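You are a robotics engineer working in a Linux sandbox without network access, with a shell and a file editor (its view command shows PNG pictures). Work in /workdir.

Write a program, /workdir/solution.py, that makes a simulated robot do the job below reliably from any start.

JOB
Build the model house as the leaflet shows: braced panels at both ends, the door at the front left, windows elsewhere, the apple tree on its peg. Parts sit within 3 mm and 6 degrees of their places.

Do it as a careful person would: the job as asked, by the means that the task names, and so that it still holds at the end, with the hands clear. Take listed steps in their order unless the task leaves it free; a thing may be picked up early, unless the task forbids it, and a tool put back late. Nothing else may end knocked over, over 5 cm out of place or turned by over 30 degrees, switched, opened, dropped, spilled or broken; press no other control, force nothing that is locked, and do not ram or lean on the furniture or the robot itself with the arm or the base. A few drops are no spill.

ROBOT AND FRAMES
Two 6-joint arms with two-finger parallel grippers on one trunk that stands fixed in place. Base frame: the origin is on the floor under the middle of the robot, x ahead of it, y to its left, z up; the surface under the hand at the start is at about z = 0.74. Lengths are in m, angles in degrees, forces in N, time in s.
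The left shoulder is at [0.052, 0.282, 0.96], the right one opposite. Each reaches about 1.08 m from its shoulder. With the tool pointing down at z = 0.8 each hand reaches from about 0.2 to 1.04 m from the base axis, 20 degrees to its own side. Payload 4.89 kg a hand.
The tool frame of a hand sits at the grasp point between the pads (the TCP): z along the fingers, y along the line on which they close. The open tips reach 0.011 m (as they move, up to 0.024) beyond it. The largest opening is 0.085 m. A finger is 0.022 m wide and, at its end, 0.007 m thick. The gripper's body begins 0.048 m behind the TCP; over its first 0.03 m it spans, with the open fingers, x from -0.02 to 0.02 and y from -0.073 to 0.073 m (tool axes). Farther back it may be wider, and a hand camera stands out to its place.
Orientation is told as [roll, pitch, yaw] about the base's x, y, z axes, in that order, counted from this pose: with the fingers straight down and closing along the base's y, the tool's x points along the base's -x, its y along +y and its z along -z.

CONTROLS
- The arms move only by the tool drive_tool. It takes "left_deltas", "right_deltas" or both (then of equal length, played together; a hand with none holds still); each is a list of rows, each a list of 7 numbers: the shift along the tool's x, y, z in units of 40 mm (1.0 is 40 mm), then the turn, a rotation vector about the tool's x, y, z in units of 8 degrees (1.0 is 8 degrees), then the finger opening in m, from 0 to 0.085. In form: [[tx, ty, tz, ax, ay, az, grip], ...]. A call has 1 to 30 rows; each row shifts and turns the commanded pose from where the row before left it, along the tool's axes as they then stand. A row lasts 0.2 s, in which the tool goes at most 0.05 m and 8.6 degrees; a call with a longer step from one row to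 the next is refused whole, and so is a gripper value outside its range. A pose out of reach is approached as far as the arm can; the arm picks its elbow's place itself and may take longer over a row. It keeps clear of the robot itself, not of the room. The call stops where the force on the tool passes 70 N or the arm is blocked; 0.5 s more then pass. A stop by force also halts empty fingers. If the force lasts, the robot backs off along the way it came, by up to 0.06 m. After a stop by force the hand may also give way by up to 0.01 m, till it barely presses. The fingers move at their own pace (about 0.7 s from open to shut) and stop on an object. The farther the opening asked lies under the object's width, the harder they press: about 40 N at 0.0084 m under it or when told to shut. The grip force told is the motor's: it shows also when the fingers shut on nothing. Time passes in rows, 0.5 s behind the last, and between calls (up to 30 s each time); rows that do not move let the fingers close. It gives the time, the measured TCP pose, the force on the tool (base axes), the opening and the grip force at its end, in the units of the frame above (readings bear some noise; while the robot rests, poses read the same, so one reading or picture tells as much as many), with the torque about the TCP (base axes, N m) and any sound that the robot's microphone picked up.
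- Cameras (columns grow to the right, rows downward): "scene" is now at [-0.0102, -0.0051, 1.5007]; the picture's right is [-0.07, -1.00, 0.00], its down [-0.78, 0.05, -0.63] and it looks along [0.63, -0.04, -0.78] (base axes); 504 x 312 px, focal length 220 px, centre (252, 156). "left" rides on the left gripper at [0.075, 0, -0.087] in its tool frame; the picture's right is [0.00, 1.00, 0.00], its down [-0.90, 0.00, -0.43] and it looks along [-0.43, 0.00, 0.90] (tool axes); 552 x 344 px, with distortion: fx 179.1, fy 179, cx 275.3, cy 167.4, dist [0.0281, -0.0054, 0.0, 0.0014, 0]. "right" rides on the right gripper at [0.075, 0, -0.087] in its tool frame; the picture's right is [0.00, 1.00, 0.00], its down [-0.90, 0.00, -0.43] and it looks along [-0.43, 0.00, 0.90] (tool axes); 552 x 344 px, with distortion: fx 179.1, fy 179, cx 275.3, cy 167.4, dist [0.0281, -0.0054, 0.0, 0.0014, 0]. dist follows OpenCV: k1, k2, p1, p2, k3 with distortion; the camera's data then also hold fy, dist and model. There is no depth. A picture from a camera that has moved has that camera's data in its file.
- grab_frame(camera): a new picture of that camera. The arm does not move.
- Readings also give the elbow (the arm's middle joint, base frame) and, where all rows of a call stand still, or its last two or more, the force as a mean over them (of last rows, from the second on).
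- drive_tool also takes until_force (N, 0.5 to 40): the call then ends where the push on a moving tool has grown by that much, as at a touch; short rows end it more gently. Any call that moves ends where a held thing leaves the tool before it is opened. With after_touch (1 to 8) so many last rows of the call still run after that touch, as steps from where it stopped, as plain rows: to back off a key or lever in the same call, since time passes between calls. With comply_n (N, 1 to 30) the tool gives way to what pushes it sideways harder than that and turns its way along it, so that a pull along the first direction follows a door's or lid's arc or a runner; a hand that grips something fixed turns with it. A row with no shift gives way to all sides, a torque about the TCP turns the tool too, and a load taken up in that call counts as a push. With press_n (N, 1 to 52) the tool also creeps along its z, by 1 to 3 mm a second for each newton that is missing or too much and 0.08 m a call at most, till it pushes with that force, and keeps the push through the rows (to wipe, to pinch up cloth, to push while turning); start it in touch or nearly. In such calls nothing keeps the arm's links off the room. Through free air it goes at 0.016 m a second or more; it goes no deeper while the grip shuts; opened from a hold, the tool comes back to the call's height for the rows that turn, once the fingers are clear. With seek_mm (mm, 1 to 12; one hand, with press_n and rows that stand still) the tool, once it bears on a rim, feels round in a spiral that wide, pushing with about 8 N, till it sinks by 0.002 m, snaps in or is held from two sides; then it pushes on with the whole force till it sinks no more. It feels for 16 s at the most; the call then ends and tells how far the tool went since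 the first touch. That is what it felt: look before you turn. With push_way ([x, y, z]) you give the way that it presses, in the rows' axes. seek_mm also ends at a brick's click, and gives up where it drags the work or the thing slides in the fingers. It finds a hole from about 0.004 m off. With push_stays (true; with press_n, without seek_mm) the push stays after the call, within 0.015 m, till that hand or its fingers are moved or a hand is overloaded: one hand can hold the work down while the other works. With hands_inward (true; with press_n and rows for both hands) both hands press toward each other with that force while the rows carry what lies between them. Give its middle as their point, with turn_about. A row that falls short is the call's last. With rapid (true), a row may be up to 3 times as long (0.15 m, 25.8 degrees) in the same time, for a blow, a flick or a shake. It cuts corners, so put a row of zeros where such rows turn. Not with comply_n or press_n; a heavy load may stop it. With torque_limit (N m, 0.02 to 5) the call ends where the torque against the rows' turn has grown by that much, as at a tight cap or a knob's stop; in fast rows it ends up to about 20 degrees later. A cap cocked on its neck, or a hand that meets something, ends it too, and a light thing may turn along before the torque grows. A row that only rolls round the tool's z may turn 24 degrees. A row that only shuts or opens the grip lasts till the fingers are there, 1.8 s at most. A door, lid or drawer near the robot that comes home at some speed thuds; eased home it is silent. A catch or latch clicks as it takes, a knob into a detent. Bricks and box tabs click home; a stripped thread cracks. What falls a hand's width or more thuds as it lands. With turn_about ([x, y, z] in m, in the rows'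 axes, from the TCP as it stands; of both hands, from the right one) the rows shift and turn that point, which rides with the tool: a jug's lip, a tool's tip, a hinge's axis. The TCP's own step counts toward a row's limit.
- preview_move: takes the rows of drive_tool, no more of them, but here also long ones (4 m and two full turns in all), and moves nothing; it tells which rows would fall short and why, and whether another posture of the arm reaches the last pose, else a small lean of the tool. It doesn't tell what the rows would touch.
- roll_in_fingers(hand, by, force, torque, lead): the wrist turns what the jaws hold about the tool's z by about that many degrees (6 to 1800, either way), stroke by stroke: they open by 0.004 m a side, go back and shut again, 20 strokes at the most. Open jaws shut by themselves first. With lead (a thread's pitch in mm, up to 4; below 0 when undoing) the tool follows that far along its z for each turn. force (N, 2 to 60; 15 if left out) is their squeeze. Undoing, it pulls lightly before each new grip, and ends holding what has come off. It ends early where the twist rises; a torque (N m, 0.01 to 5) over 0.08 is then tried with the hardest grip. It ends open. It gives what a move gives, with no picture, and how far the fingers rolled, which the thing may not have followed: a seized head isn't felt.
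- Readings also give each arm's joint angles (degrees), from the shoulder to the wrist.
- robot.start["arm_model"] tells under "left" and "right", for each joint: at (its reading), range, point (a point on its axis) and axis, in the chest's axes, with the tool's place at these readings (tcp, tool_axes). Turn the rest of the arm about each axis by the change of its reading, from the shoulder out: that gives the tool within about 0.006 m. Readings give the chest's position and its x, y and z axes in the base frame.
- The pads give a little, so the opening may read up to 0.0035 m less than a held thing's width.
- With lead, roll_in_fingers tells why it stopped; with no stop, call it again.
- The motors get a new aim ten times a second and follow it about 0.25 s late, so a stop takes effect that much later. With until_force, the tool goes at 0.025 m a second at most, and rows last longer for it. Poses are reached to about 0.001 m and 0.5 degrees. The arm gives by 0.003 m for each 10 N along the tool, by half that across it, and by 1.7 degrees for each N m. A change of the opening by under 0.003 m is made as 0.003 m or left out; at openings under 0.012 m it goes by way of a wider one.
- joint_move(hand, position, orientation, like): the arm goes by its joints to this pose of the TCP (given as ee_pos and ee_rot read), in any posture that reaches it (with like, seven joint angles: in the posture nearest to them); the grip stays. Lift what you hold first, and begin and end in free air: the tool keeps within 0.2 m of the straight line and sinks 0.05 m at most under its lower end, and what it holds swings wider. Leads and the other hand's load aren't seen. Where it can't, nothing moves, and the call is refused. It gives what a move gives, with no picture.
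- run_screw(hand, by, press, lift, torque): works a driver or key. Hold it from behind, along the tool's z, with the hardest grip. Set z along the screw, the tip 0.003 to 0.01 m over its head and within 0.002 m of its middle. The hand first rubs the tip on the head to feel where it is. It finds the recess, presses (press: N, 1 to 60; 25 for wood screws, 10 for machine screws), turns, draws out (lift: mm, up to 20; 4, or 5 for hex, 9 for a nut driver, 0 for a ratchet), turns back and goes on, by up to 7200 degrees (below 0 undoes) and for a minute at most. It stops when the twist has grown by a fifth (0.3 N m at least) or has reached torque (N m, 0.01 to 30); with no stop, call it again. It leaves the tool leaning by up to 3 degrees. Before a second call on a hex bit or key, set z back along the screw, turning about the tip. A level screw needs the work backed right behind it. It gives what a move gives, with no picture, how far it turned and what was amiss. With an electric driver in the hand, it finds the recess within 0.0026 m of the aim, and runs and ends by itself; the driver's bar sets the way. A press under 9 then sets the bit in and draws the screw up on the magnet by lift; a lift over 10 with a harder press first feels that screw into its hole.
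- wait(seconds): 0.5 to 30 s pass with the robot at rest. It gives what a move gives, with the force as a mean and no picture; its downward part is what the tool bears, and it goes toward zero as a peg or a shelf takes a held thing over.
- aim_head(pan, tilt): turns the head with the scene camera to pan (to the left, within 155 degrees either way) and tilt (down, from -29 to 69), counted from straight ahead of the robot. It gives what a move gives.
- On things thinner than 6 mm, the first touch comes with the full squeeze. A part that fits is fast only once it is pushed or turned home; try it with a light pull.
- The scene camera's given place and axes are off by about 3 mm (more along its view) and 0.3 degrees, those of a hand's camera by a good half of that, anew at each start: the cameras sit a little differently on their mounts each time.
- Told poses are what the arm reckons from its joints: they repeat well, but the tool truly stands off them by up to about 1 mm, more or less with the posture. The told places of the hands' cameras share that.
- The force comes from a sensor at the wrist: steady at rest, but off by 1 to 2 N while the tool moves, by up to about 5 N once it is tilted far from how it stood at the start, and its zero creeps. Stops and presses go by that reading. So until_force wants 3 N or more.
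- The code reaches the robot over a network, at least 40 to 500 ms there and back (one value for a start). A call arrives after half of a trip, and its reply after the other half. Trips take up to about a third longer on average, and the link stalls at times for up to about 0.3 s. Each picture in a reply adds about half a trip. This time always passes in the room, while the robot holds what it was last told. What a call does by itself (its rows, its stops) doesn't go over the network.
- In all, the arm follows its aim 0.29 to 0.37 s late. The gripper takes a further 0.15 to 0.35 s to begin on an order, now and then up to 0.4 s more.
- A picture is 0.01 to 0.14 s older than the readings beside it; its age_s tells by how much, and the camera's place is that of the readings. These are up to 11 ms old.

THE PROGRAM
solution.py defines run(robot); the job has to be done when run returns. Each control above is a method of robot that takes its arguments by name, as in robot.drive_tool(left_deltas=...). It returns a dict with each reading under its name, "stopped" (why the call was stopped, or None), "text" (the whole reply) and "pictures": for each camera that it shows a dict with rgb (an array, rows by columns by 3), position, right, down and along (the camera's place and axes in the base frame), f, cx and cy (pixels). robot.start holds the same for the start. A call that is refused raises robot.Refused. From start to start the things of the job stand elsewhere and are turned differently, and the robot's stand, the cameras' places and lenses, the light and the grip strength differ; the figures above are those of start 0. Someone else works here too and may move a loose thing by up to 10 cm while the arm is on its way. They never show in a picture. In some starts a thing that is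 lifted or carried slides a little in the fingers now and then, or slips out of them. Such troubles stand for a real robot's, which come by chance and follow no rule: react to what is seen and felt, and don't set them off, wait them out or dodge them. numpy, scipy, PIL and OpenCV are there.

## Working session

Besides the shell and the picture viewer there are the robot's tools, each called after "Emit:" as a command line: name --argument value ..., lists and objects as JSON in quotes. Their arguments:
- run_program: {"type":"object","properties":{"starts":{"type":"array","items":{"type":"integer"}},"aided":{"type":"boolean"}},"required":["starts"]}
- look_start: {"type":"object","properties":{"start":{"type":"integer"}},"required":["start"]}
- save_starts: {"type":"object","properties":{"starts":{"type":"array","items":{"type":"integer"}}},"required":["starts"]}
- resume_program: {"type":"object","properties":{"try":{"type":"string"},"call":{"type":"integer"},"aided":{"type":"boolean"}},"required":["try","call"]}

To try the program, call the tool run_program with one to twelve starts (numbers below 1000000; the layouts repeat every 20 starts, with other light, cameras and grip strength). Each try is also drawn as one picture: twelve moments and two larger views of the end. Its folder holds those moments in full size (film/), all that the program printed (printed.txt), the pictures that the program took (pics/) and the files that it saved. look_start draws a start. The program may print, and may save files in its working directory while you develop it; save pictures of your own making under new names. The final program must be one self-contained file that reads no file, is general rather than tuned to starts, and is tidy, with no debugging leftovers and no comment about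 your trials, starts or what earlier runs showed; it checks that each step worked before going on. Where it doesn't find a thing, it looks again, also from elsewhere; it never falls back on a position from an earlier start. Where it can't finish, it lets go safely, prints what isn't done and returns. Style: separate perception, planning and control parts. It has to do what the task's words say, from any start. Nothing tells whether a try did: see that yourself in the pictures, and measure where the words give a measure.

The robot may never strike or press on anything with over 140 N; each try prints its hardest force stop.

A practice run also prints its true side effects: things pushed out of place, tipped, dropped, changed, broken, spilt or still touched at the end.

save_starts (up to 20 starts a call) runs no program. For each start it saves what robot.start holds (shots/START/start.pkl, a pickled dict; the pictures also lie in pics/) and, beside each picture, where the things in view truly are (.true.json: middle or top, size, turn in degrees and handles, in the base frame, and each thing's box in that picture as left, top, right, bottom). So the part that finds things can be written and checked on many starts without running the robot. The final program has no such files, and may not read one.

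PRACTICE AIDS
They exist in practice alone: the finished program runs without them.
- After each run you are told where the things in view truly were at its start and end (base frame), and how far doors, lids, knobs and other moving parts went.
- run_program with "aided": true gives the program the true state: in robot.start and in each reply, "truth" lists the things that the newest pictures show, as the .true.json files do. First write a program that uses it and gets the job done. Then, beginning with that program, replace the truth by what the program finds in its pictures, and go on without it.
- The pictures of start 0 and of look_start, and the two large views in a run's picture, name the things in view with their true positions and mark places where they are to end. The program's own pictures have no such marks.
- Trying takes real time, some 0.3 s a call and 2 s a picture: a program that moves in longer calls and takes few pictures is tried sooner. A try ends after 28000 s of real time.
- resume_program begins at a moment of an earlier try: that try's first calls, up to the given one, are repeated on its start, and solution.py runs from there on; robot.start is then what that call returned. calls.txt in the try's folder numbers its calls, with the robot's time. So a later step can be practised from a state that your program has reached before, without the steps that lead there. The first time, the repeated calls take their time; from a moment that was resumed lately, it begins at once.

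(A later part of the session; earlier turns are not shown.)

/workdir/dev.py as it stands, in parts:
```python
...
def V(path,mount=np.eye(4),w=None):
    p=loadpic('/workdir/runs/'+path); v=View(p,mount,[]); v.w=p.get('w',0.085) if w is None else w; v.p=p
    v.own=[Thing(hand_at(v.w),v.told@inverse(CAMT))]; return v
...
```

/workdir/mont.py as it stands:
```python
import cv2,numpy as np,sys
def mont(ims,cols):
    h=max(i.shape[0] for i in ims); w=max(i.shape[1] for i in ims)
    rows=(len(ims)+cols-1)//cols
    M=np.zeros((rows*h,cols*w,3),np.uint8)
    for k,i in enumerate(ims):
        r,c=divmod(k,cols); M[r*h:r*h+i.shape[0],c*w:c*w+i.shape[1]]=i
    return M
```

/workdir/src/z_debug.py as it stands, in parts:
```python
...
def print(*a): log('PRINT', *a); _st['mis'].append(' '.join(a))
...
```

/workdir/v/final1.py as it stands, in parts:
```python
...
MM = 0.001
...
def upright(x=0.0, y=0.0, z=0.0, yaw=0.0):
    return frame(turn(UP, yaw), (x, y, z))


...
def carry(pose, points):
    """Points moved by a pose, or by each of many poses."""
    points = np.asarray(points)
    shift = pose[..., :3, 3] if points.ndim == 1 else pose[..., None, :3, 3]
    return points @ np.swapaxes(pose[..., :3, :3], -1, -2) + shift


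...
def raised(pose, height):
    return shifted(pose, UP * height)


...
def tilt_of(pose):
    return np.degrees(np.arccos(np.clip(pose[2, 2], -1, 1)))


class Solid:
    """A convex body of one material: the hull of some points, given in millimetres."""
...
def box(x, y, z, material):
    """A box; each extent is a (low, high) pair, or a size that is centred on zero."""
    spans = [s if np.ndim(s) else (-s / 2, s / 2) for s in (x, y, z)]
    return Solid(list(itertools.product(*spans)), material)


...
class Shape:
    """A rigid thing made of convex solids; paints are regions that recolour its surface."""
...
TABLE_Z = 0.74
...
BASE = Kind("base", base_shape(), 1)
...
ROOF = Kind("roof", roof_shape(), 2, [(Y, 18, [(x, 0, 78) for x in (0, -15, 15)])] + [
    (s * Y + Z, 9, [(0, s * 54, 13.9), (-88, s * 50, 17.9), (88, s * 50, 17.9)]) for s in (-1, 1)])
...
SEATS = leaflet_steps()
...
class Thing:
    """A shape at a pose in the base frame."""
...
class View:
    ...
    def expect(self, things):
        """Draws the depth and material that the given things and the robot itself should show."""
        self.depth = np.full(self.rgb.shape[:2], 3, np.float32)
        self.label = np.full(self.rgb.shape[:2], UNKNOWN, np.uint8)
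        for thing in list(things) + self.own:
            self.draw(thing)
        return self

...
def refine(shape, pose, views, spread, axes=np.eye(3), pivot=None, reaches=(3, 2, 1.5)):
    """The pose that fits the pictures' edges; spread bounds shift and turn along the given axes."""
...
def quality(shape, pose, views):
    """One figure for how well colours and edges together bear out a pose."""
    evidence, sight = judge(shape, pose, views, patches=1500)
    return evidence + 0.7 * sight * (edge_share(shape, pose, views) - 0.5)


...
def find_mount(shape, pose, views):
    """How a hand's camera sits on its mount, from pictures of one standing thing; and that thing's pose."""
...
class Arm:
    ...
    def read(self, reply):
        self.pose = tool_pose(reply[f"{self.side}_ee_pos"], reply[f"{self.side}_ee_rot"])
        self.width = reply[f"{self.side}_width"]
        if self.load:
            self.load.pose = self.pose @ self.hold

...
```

View /workdir/v/a.png

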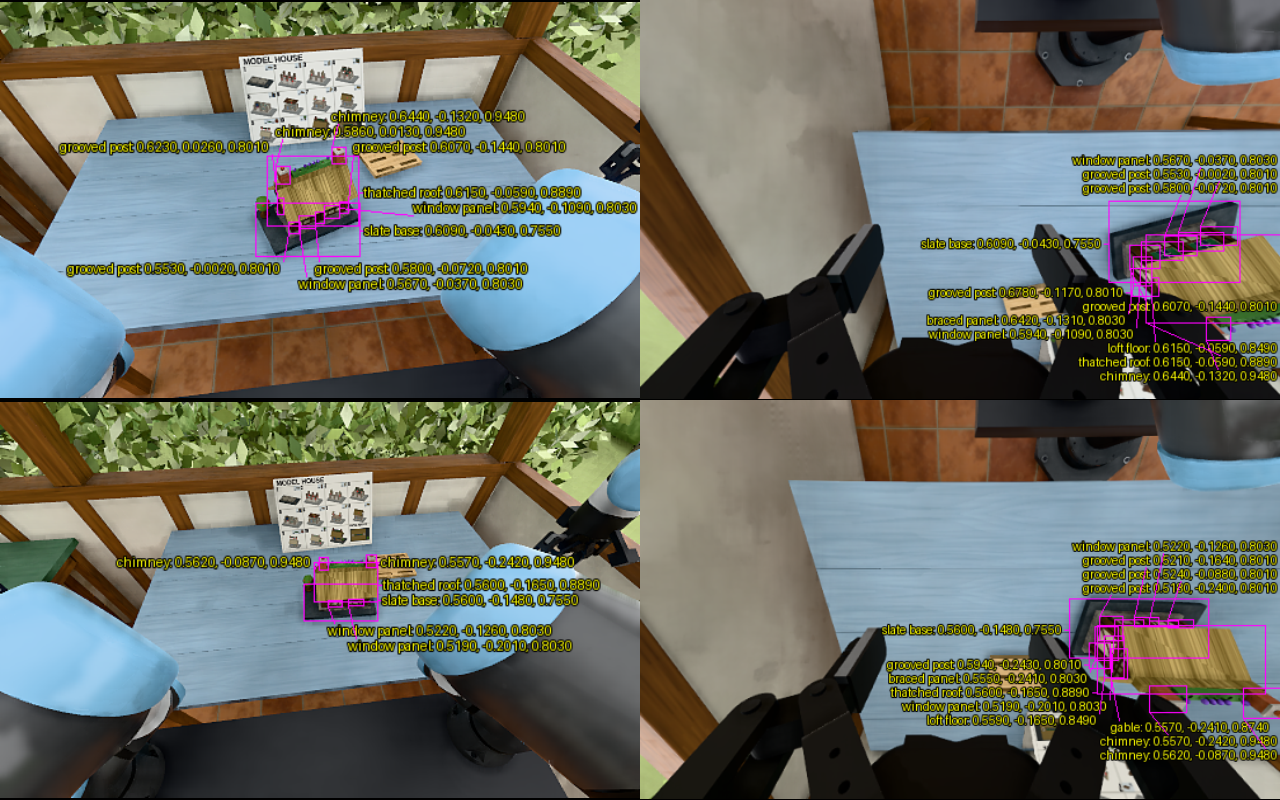

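```bash
cd /workdir; cat > t_end.py <<'E'
exec(open('/workdir/dev.py').read())
def measure(run,bx,by,yaw):
    P=sorted(glob.glob(f'/workdir/runs/{run}/pics/*.png'),key=lambda f:int(f.split('/')[-1].split('_')[0]))[-4:]
    views=[V(p[len('/workdir/runs/'):-4]) for p in P]
    base=upright(bx,by,TABLE_Z,yaw)@upright(-0.0175)
    table=Thing(Shape([box(3000,3000,(-30,0),TABLE)]),upright(.6,0,TABLE_Z))
    parts=[Thing(s.kind.shape,base@s.pose,s.kind) for s in SEATS]; B=Thing(BASE.shape,base,BASE)
    for v in views: v.expect([table])
    whole=Shape(BASE.shape.solids+[Solid(carry(SEATS[15].pose,s.points)/MM,s.material) for s in ROOF.shape.solids])
    for v in views: v.expect([table]+[p for p in parts if p.kind is not ROOF])
    mount,base=find_mount(whole,base,views)
    for v in views: v.pose=v.told@mount
    out=[]
    for i in (16,17,18,19):
        for v in views: v.expect([table,B]+[p for p in parts if p is not parts[i]])
        goal=base@SEATS[i].pose; best=None
        for dz in (0,.006,.012):
            p=refine(parts[i].shape,raised(goal,dz),views,[.002,.002,.004,1,1,0 if i==19 else 2]); q=quality(parts[i].shape,p,views)
            if best is None or q>best[0]: best=(q,p)
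        p=best[1]; out.append('%s %s tilt %.1f'%(parts[i].kind.name[:5],np.round((carry(p,parts[i].shape.middle)-carry(goal,parts[i].shape.middle))*1000,1),tilt_of(p)))
    print(run,*out,sep=' | ')
if __name__=='__main__':
    for a in sys.argv[1:]:
        r,*n=a.split(','); measure(r,*map(float,n))
E
python t_end.py 021_start1010,.609,-.043,111 021_start1012,.56,-.148,88 021_start1013,.456,-.064,173
python - <<'E'
import cv2,numpy as np
ims=[cv2.resize(cv2.imread(f'/workdir/runs/021_start1012/pics/{n}.png')[70:260,176:376],None,fx=2,fy=2,interpolation=cv2.INTER_CUBIC) for n in ('478_right','483_right','488_right','492_right','525_right','529_right','557_right','604_left')]
cv2.imwrite('/workdir/v/a.png',np.vstack([np.hstack(ims[:4]),np.hstack(ims[4:])]))
E
sed -n 440,470p runs/021_start1012/calls.txt | tr '\n' ';'
```

```text
021_start1010 | ridge [ 0.3 -0.1 -0.1] tilt 0.5 | chimn [ 0.7  0.1 -0.9] tilt 0.5 | chimn [-1.  -0.3 -0.5] tilt 0.4 | apple [1.4 0.5 0.3] tilt 0.4
021_start1012 | ridge [-0.2  0.5  0.4] tilt 0.3 | chimn [0.2 0.2 0.3] tilt 0.5 | chimn [-0.1  0.6  0.2] tilt 0.4 | apple [ 0.5 -0.6  0.8] tilt 0.3
021_start1013 | ridge [-0.4  0.6  0. ] tilt 0.6 | chimn [ 0.3 -0.3 -0.1] tilt 0.5 | chimn [-0.4 -0.2 -0.2] tilt 0.2 | apple [0.2 0.  0.6] tilt 0.6
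440 1006.5 s drive_tool;441 1008.1 s drive_tool;442 1009.2 s drive_tool;443 1009.4 s grab_frame;444 1011.7 s drive_tool;445 1013.6 s drive_tool;446 1014.7 s drive_tool;447 1014.9 s grab_frame;448 1017.2 s drive_tool;449 1019.1 s drive_tool;450 1020.2 s drive_tool;451 1020.4 s grab_frame;452 1022.7 s drive_tool;453 1024.6 s drive_tool;454 1025.7 s drive_tool;455 1025.9 s grab_frame;456 1028.2 s drive_tool;457 1030.0 s drive_tool;458 1031.1 s drive_tool;459 1031.3 s grab_frame;460 1033.8 s drive_tool;461 1035.5 s drive_tool;462 1036.5 s drive_tool;463 1036.8 s grab_frame;464 1039.1 s drive_tool;465 1040.8 s drive_tool;466 1041.8 s drive_tool;467 1042.0 s grab_frame;468 1044.5 s drive_tool;469 1046.4 s drive_tool;470 1047.5 s drive_tool;
```

View /workdir/v/a.png

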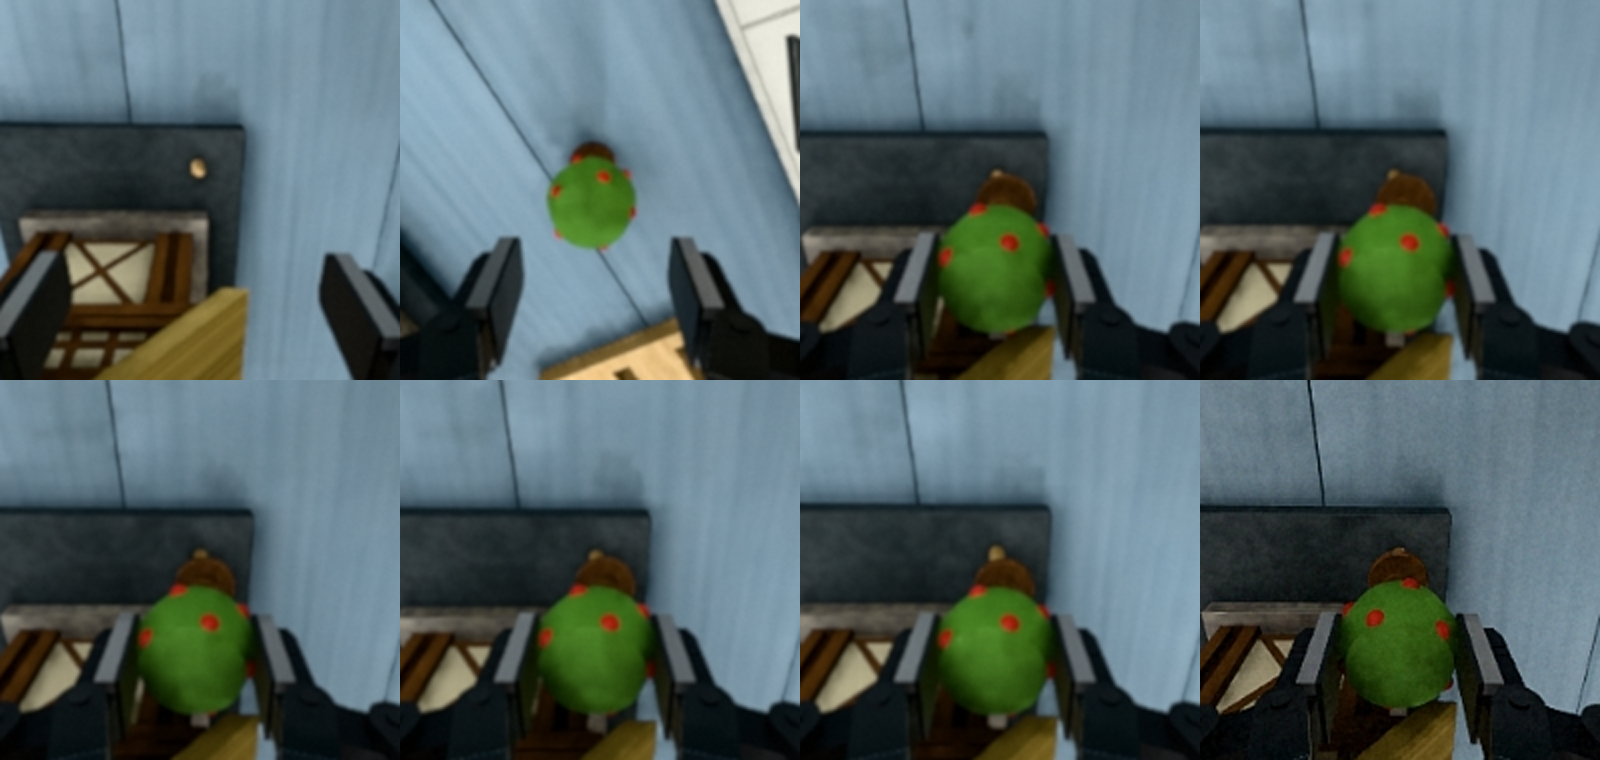

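```bash
cd /workdir && md5sum solution.py v/final1.py && wc -l solution.py && python -c "import ast,sys; ast.parse(open('solution.py').read()); print('parses')" && grep -nE "open\(|pickle|np\.load|imread|imwrite|truth|TODO|debug|DEBUG|start [0-9]|trial" solution.py; ls; ls runs 2>/dev/null | tail -15
```

```text
56703440501fa75d5d2008cb33a54b61  solution.py
56703440501fa75d5d2008cb33a54b61  v/final1.py
2275 solution.py
parses
anal1.py
build.py
cal0.py
cal1.py
cal2.py
cal3.py
chk.py
colem.py
colfit.py
dev.py
dim1.py
dim2.py
dimfit.py
drops.py
ed.py
geo.py
lib0.py
meas.py
mkres.py
mont.py
mount0.pkl
offroof.py
pics
runs
shots
solution.py
src
src_bak1
start0
t1.py
t_16.py
t_17.py
t_22.py
t_22b.py
t_31.py
t_36.py
t_adj.py
t_bright.py
t_end.py
t_es.py
t_g.py
t_g2.py
t_held.py
t_held2.py
t_loc.py
t_ov.py
t_plan.py
t_post.py
t_rev.py
t_roof.py
t_roof2.py
t_surv.py
t_tree.py
t_tree2.py
up.py
v
020_start21
020_start22
020_start23
020_start24
020_start36
021_start1005
021_start1006
021_start1007
021_start1008
021_start1009
021_start1010
021_start1012
021_start1013
021_start1014
021_start1015
```

```bash
cd /workdir && sed -n 1,420p solution.py
```

```text
"""Builds the model house of the leaflet with a two-armed robot.

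The file has five parts: geometry, the kit (shapes and places of the parts),
perception, planning, and control with the job itself.
Lengths are in metres and angles in degrees; shapes are drawn in millimetres.
"""
import collections
import contextlib
import copy
import functools
import itertools

import cv2
import numpy as np
from scipy.optimize import linear_sum_assignment
from scipy.spatial import ConvexHull
from scipy.spatial.distance import cdist
from scipy.spatial.transform import Rotation

# =============================================================================
# Geometry
# =============================================================================

MM = 0.001
UP = np.array([0.0, 0.0, 1.0])


def unit(v):
    return v / np.maximum(np.linalg.norm(v, axis=-1, keepdims=True), 1e-12)


def wrap(angle, period=360.0):
    return (angle + period / 2) % period - period / 2


def frame(rotation=np.eye(3), position=(0, 0, 0)):
    pose = np.eye(4)
    pose[:3, :3] = rotation
    pose[:3, 3] = position
    return pose


def turn(axis, angle):
    """Rotation matrix of so many degrees about a unit axis."""
    return cv2.Rodrigues(np.radians(angle) * np.asarray(axis, float))[0]


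def turns(vectors):
    """Rotation matrices of many rotation vectors."""
    return Rotation.from_rotvec(vectors, degrees=True).as_matrix()


def frames(rotations, positions):
    poses = np.tile(np.eye(4), (len(rotations), 1, 1))
    poses[:, :3, :3], poses[:, :3, 3] = rotations, positions
    return poses


def upright(x=0.0, y=0.0, z=0.0, yaw=0.0):
    return frame(turn(UP, yaw), (x, y, z))


def inverse(pose):
    return frame(pose[:3, :3].T, -pose[:3, :3].T @ pose[:3, 3])


def carry(pose, points):
    """Points moved by a pose, or by each of many poses."""
    points = np.asarray(points)
    shift = pose[..., :3, 3] if points.ndim == 1 else pose[..., None, :3, 3]
    return points @ np.swapaxes(pose[..., :3, :3], -1, -2) + shift


def shifted(pose, offset):
    return frame(pose[:3, :3], pose[:3, 3] + offset)


def raised(pose, height):
    return shifted(pose, UP * height)


def nudged(pose, step, pivot):
    """The pose shifted by step[:3] and turned by the rotation vector step[3:] about a point."""
    rotation = turn(step[3:], 1.0)
    return frame(rotation @ pose[:3, :3], pivot + rotation @ (pose[:3, 3] - pivot) + step[:3])


def turn_vector(rotation):
    return np.degrees(Rotation.from_matrix(rotation).as_rotvec())


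def turn_between(a, b):
    """Angle from one pose's orientation to another's."""
    cosine = (np.sum(a[:3, :3] * b[:3, :3]) - 1) / 2
    return np.degrees(np.arccos(np.clip(cosine, -1, 1)))


def swing(a, b):
    """The shortest rotation that brings direction a onto direction b."""
    axis = np.cross(a, b)
    if np.linalg.norm(axis) < 1e-9:
        axis = np.cross(a, np.eye(3)[np.argmin(np.abs(a))])
    return turn(unit(axis), np.degrees(np.arccos(np.clip(a @ b, -1, 1))))


def blend(a, b, share):
    rotation = turn(turn_vector(b[:3, :3] @ a[:3, :3].T), share)
    return frame(rotation @ a[:3, :3], a[:3, 3] + share * (b[:3, 3] - a[:3, 3]))


def yaw_of(pose):
    return np.degrees(np.arctan2(pose[1, 0] - pose[0, 1], pose[0, 0] + pose[1, 1]))


def tilt_of(pose):
    return np.degrees(np.arccos(np.clip(pose[2, 2], -1, 1)))


class Solid:
    """A convex body of one material: the hull of some points, given in millimetres."""

    def __init__(self, points, material):
        points = np.asarray(points, float) * MM
        hull = ConvexHull(points)
        planes = []
        for plane in hull.equations:
            if not any(np.abs(plane - other).max() < 1e-6 for other in planes):
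                planes.append(plane)
        planes = np.array(planes)
        self.points = points[hull.vertices]
        self.normals, self.offsets = planes[:, :3], -planes[:, 3]
        self.material = material
        self.touch = np.abs(self.points @ self.normals.T - self.offsets) < 1e-7

    def gap(self, points):
        """Distance of points from the body, never overrated; negative inside."""
        return (points @ self.normals.T - self.offsets).max(-1)

    def hit(self, origin, rays, shrink=0.0):
        """Where rays from one origin enter the body, in ray lengths; inf where they miss."""
        room = (self.offsets - shrink - self.normals @ origin).astype(rays.dtype)
        slope = np.tensordot(self.normals.astype(rays.dtype), rays, (1, -1))
        room = room.reshape((-1,) + (1,) * (slope.ndim - 1))
        with np.errstate(divide="ignore", invalid="ignore"):
            way = room / slope
        enter = np.where(slope < 0, way, -np.inf).max(0)
        leave = np.where(slope >= 0, way, np.inf).min(0)
        return np.where((enter < leave) & (enter > 0), enter, np.inf)

    def centroid(self):
        inner = self.points.mean(0)
        corners = self.points[ConvexHull(self.points).simplices] - inner
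        return inner + np.average(corners.sum(1) / 4, axis=0, weights=np.abs(np.linalg.det(corners)))

    def edges(self):
        """Both ends and both face normals of each edge."""
        shared = self.touch.T.astype(int) @ self.touch
        for i, j in zip(*np.nonzero(np.triu(shared, 1) >= 2)):
            ends = self.points[self.touch[:, i] & self.touch[:, j]]
            yield ends[0], ends[-1], self.normals[i], self.normals[j]

    def skin(self, spacing):
        """Points spread over the faces, with their normals and the area each stands for."""
        points, normals, areas = [], [], []
        for normal, on_face in zip(self.normals, self.touch.T):
            corners = self.points[on_face]
            u = unit(min(corners[1:] - corners[0], key=np.linalg.norm))
            axes = np.array([u, np.cross(normal, u)])
            flat = (corners - corners[0]) @ axes.T
            low, high = flat.min(0), flat.max(0)
            counts = np.maximum(1, np.round((high - low) / spacing)).astype(int)
            lines = [a + (np.arange(n) + 0.5) / n * (b - a) for a, b, n in zip(low, high, counts)]
            grid = corners[0] + np.array(list(itertools.product(*lines))) @ axes
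            grid = grid[self.gap(grid) < 1e-7]
            grid = grid if len(grid) else corners.mean(0, keepdims=True)
            points.append(grid)
            normals.append(np.tile(normal, (len(grid), 1)))
            areas.append(np.full(len(grid), ConvexHull(flat).volume / len(grid)))
        return np.vstack(points), np.vstack(normals), np.concatenate(areas)


def box(x, y, z, material):
    """A box; each extent is a (low, high) pair, or a size that is centred on zero."""
    spans = [s if np.ndim(s) else (-s / 2, s / 2) for s in (x, y, z)]
    return Solid(list(itertools.product(*spans)), material)


def around(middle, size):
    return middle - size / 2, middle + size / 2


def prism(x, outline, material):
    """An outline in y and z, drawn out along x."""
    return Solid([(u, v, w) for u in x for v, w in outline], material)


def lathe(profile, material, at=(0, 0), sides=14):
    """A turned body around a vertical axis, from (radius, height) pairs."""
    angles = np.arange(sides) * 2 * np.pi / sides
    return Solid([(at[0] + r * np.cos(a), at[1] + r * np.sin(a), z)
                  for r, z in profile for a in angles], material)


def ball(middle, radius, material, rings=6, sides=12):
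    angles = (np.arange(rings) + 0.5) * np.pi / rings
    profile = [(radius * np.sin(a), middle[2] + radius * np.cos(a)) for a in angles]
    return lathe(profile, material, middle[:2], sides)


def slotted(size, z, columns, rows, slot, material):
    """The boxes that make up a plate with a grid of rectangular holes."""
    def between(length, middles, width):
        cuts = [-length / 2] + [end for m in middles for end in around(m, width)] + [length / 2]
        return list(zip(cuts[::2], cuts[1::2]))

    boxes = [box(size[0], y, z, material) for y in between(size[1], rows, slot[1])]
    return boxes + [box(x, around(y, slot[1]), z, material)
                    for y in rows for x in between(size[0], columns, slot[0])]


class Shape:
    """A rigid thing made of convex solids; paints are regions that recolour its surface."""

    def __init__(self, solids, paints=(), spacing=0.004):
        self.solids, self.paints, self.spacing = list(solids), list(paints), spacing
        self.corners = np.vstack([s.points for s in self.solids])
        self.low, self.high = self.corners.min(0), self.corners.max(0)
        self.middle = (self.low + self.high) / 2
        self.radius = np.linalg.norm(self.corners - self.middle, axis=1).max()

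    def gap(self, points):
        return np.min([s.gap(points) for s in self.solids], axis=0)

    def painted(self, points, materials):
        for paint in self.paints:
            materials = np.where(paint.gap(points) < 0, paint.material, materials)
        return materials

    def hit(self, origin, rays, shrink=0.0):
        """Way to the first hit of each ray, and the material there."""
        ways = np.array([s.hit(origin, rays, shrink) for s in self.solids])
        way = ways.min(0)
        materials = np.array([s.material for s in self.solids])[ways.argmin(0)]
        points = origin + rays * np.where(np.isfinite(way), way, 0)[..., None]
        return way, self.painted(points, materials)

    def outline(self):
        """Points on the outer edges: places, directions and the normals of both faces."""
        rows = []
        for solid in self.solids:
            for a, b, one, two in solid.edges():
                length = np.linalg.norm(b - a)
                count = max(1, round(length / (0.5 * self.spacing)), min(4, int(length / MM)))
                shares = (np.arange(count) + 0.5) / count
                rows += [(a + s * (b - a), (b - a) / length, one, two) for s in shares]
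        points, along, one, two = np.array(rows).transpose(1, 0, 2)
        cosine = np.sum(one * two, 1, keepdims=True)
        probes = (one + two, unit(two - cosine * one) - 0.2 * one, unit(one - cosine * two) - 0.2 * two)
        free = np.all([self.gap(points + 0.2 * MM * p) > 0 for p in probes], axis=0)
        return points[free], along[free], one[free], two[free]

    def skin(self):
        """Points on the open faces, in shuffled order: places, normals, areas and materials."""
        skins = [s.skin(self.spacing) for s in self.solids]
        points, normals, areas = (np.concatenate(column) for column in zip(*skins))
        materials = np.concatenate([np.full(len(k[0]), s.material) for s, k in zip(self.solids, skins)])
        free = np.all([self.gap(points + d * MM * normals) > 0 for d in (0.2, 3, 8, 17, 26)], axis=0)
        order = np.random.default_rng(0).permutation(np.flatnonzero(free))
        return points[order], normals[order], areas[order], self.painted(points, materials)[order]

    def cloud(self):
        """Points on all corners, edges and faces, for collision tests."""
        points = np.vstack([self.corners, self.outline[0], self.skin[0]])
        return points[np.unique(np.rint(points / (0.75 * self.spacing)), axis=0, return_index=True)[1]]

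    def balance(self):
        """The centre of mass."""
        volumes = [ConvexHull(s.points).volume for s in self.solids]
        return np.average([s.centroid() for s in self.solids], axis=0, weights=volumes)

    def rests(self):
        """The poses in which it can lie on the plane z = 0, the upright one first."""
        hull = Solid(self.corners / MM, None)
        poses = [np.eye(4)]
        for normal, offset in zip(hull.normals, hull.offsets):
            below = self.balance + normal * (offset - normal @ self.balance)
            if normal[2] > -0.999 and hull.gap(below) < 1e-6:
                poses.append(frame(swing(normal, -UP), UP * offset))
        return np.array(poses)


class Relief:
    """A map of the highest surface above each point of the table, to the millimetre."""

    ORIGIN, SIZE = np.array([0.0, -1.0]), np.array([1400, 2000])

    def __init__(self, things, level):
        self.heights = np.full(self.SIZE, level, np.float32)
        for thing in things:
            for solid in thing.shape.solids:
                self.add(solid, thing.pose)

    def add(self, solid, pose):
        cells = (carry(pose, solid.points)[:, :2] - self.ORIGIN) / MM
        low = np.clip(cells.min(0), 0, self.SIZE).astype(int)
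        high = np.clip(cells.max(0) + 2, 0, self.SIZE).astype(int)
        x, y = (np.float32(o + MM * np.arange(a, b)) for o, a, b in zip(self.ORIGIN, low, high))
        top, bottom = np.inf, -np.inf
        for normal, offset in zip(solid.normals @ pose[:3, :3].T, solid.offsets):
            nx, ny, nz, room = np.float32([*normal, offset + normal @ pose[:3, 3]])
            level = (room - nx * x[:, None] - ny * y) / (nz if abs(nz) > 1e-4 else np.copysign(1e-4, nz))
            top, bottom = (top, np.maximum(bottom, level)) if np.signbit(nz) else (np.minimum(top, level), bottom)
        window = self.heights[low[0]:high[0], low[1]:high[1]]
        np.maximum(window, np.where(top >= bottom, top, 0), out=window)

    def widened(self, margin):
        """The same map with everything on it broader by a margin."""
        size = 2 * round(margin / MM) + 1
        wider = copy.copy(self)
        wider.heights = cv2.dilate(self.heights, np.ones((size, size), np.uint8))
        return wider

    def level(self, points):
        cells = np.clip(np.rint((points[..., :2] - self.ORIGIN) / MM).astype(int), 0, self.SIZE - 1)
        return self.heights[cells[..., 0], cells[..., 1]]

    def clearance(self, points):
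        """How far a set of points, or each of many sets, could sink before it touches."""
        return (points[..., 2] - self.level(points)).min(-1)


# =============================================================================
# The kit and the robot's hand
# =============================================================================

TABLE_Z = 0.74
(TABLE, TIMBER, PLASTER, WOOD, THATCH, GREEN, STONE, SLATE, BRICK, BLUE, PURPLE,
 BLACK, PAPER, UNKNOWN) = range(14)

COLUMNS, ROWS = (-76, 0, 76), (-38, 38)
RACK_COLUMNS, RACK_ROWS, RACK_FLOOR = (-45, 45), (-50, 0, 50), 6
TREE_PEG = (128, -52)


def base_shape():
    peg = lathe([(3.4, 17), (3.4, 27.5), (1.9, 30)], WOOD, TREE_PEG)
    plinth = slotted((192, 116), (17, 30), COLUMNS, ROWS, (23, 23), STONE)
    return Shape([box((-115, 150), 160, (0, 17), SLATE), peg] + plinth)


def rack_shape():
    top = slotted((180, 131.6), (RACK_FLOOR, 15.5), RACK_COLUMNS, RACK_ROWS, (64.6, 15), WOOD)
    return Shape([box(180, 131.6, (0, RACK_FLOOR), WOOD)] + top)


def leaflet_shape():
    board = prism((-210, 210), [(-95, 0), (-91, 0), (59, 261), (56, 263)], PAPER)
    prop = prism((-125, 125), [(83, 0), (86, 0), (-3, 150), (-6, 150)], PAPER)
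    return Shape([board, prop, box(420, 190, (0, 3), PAPER)], spacing=0.015)


def post_shape():
    sides = (-10.9, -3.25), (3.25, 10.9)
    ribs = [box(x, y, (12, 78), TIMBER) for x in sides for y in sides]
    pin = lathe([(3.6, 78), (3.6, 82), (2, 85)], WOOD)
    return Shape([box(21.8, 21.8, (0, 12), TIMBER), box(12, 12, (12, 78), TIMBER), pin] + ribs)


def panel_shape(pattern):
    tongues = [box(x, 4.4, (0, 65.3), WOOD) for x in ((-30.4, -26.2), (26.2, 30.4))]
    beams = [box(52, 14, z, TIMBER) for z in ((0.2, 4.5), (61, 65.1))]
    return Shape([box(52.4, 10.6, (0, 65.3), PLASTER)] + tongues, beams + pattern)


def braced_shape():
    corners = [(-24.5, 4), (-19.5, 4), (24.5, 62), (19.5, 62)]
    return panel_shape([Solid([(s * x, y, z) for x, z in corners for y in (-7, 7)], TIMBER) for s in (-1, 1)])


def window_shape():
    studs = [box(around(x, 4), 14, (4, 21), TIMBER) for x in (-12, 12)]
    return panel_shape(studs + [box(52, 14, (21, 25), TIMBER), box(48, 14, (25, 53), GREEN),
                                box(22, 14, (25, 53), SLATE)])


def door_shape():
    return panel_shape([box(39, 14, (0.2, 55.5), TIMBER), box(30, 14, (0.2, 51), BLUE)])


def loft_shape():
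    rims = []
    for side in (-76, 76):
        rims += [box(around(side + x, 4.6), 110, (7.5, 12.6), TIMBER) for x in (-10, 10)]
        rims += [box(around(side, 15.4), around(y, 5), (7.5, 12.6), TIMBER) for y in (-52.5, 52.5)]
    return Shape([box(180, 110, (0, 7.5), TIMBER), box(59.4, 15.8, (7.5, 24.8), WOOD)] + rims)


def gable_shape():
    studs = [box(16, around(y, 3.6), (0.2, 57 - abs(y)), TIMBER) for y in (-32, -16, 0, 16, 32)]
    outline = [(-49, 0), (49, 0), (49, 11.6), (0, 60.6), (-49, 11.6)]
    return Shape([prism((-6.3, 6.3), outline, PLASTER)], studs + [box(16, 92, (10, 13.6), TIMBER)])


def roof_shape():
    slopes = [prism((-102.5, 102.5), [(s * 74.2, 0), (s * 61.4, 0), (0, 61.6), (0, 74.3)], THATCH) for s in (-1, 1)]
    gussets = [prism(around(x, 6), [(-33, 30), (33, 30), (0, 63)], TIMBER) for x in (-89, 89)]
    pegs = [box(around(x, 6.6), 6.6, (84.5, 94), WOOD) for x in (-78, 78)]
    pegs += [lathe([(2.9, 84.5), (2.9, 91.5)], WOOD, (x, 0)) for x in (-32.2, 32.2)]
    return Shape(slopes + gussets + [box(205, 17.8, (65, 84.5), THATCH)] + pegs)


def ridge_shape():
    flowers = [ball((x, 0, 20.6), 4.4, PURPLE) for x in (-47, -18, -6, 6, 18, 47)]
    return Shape([box(109.6, 16.2, (0, 12), GREEN)] + flowers, spacing=0.003)
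```

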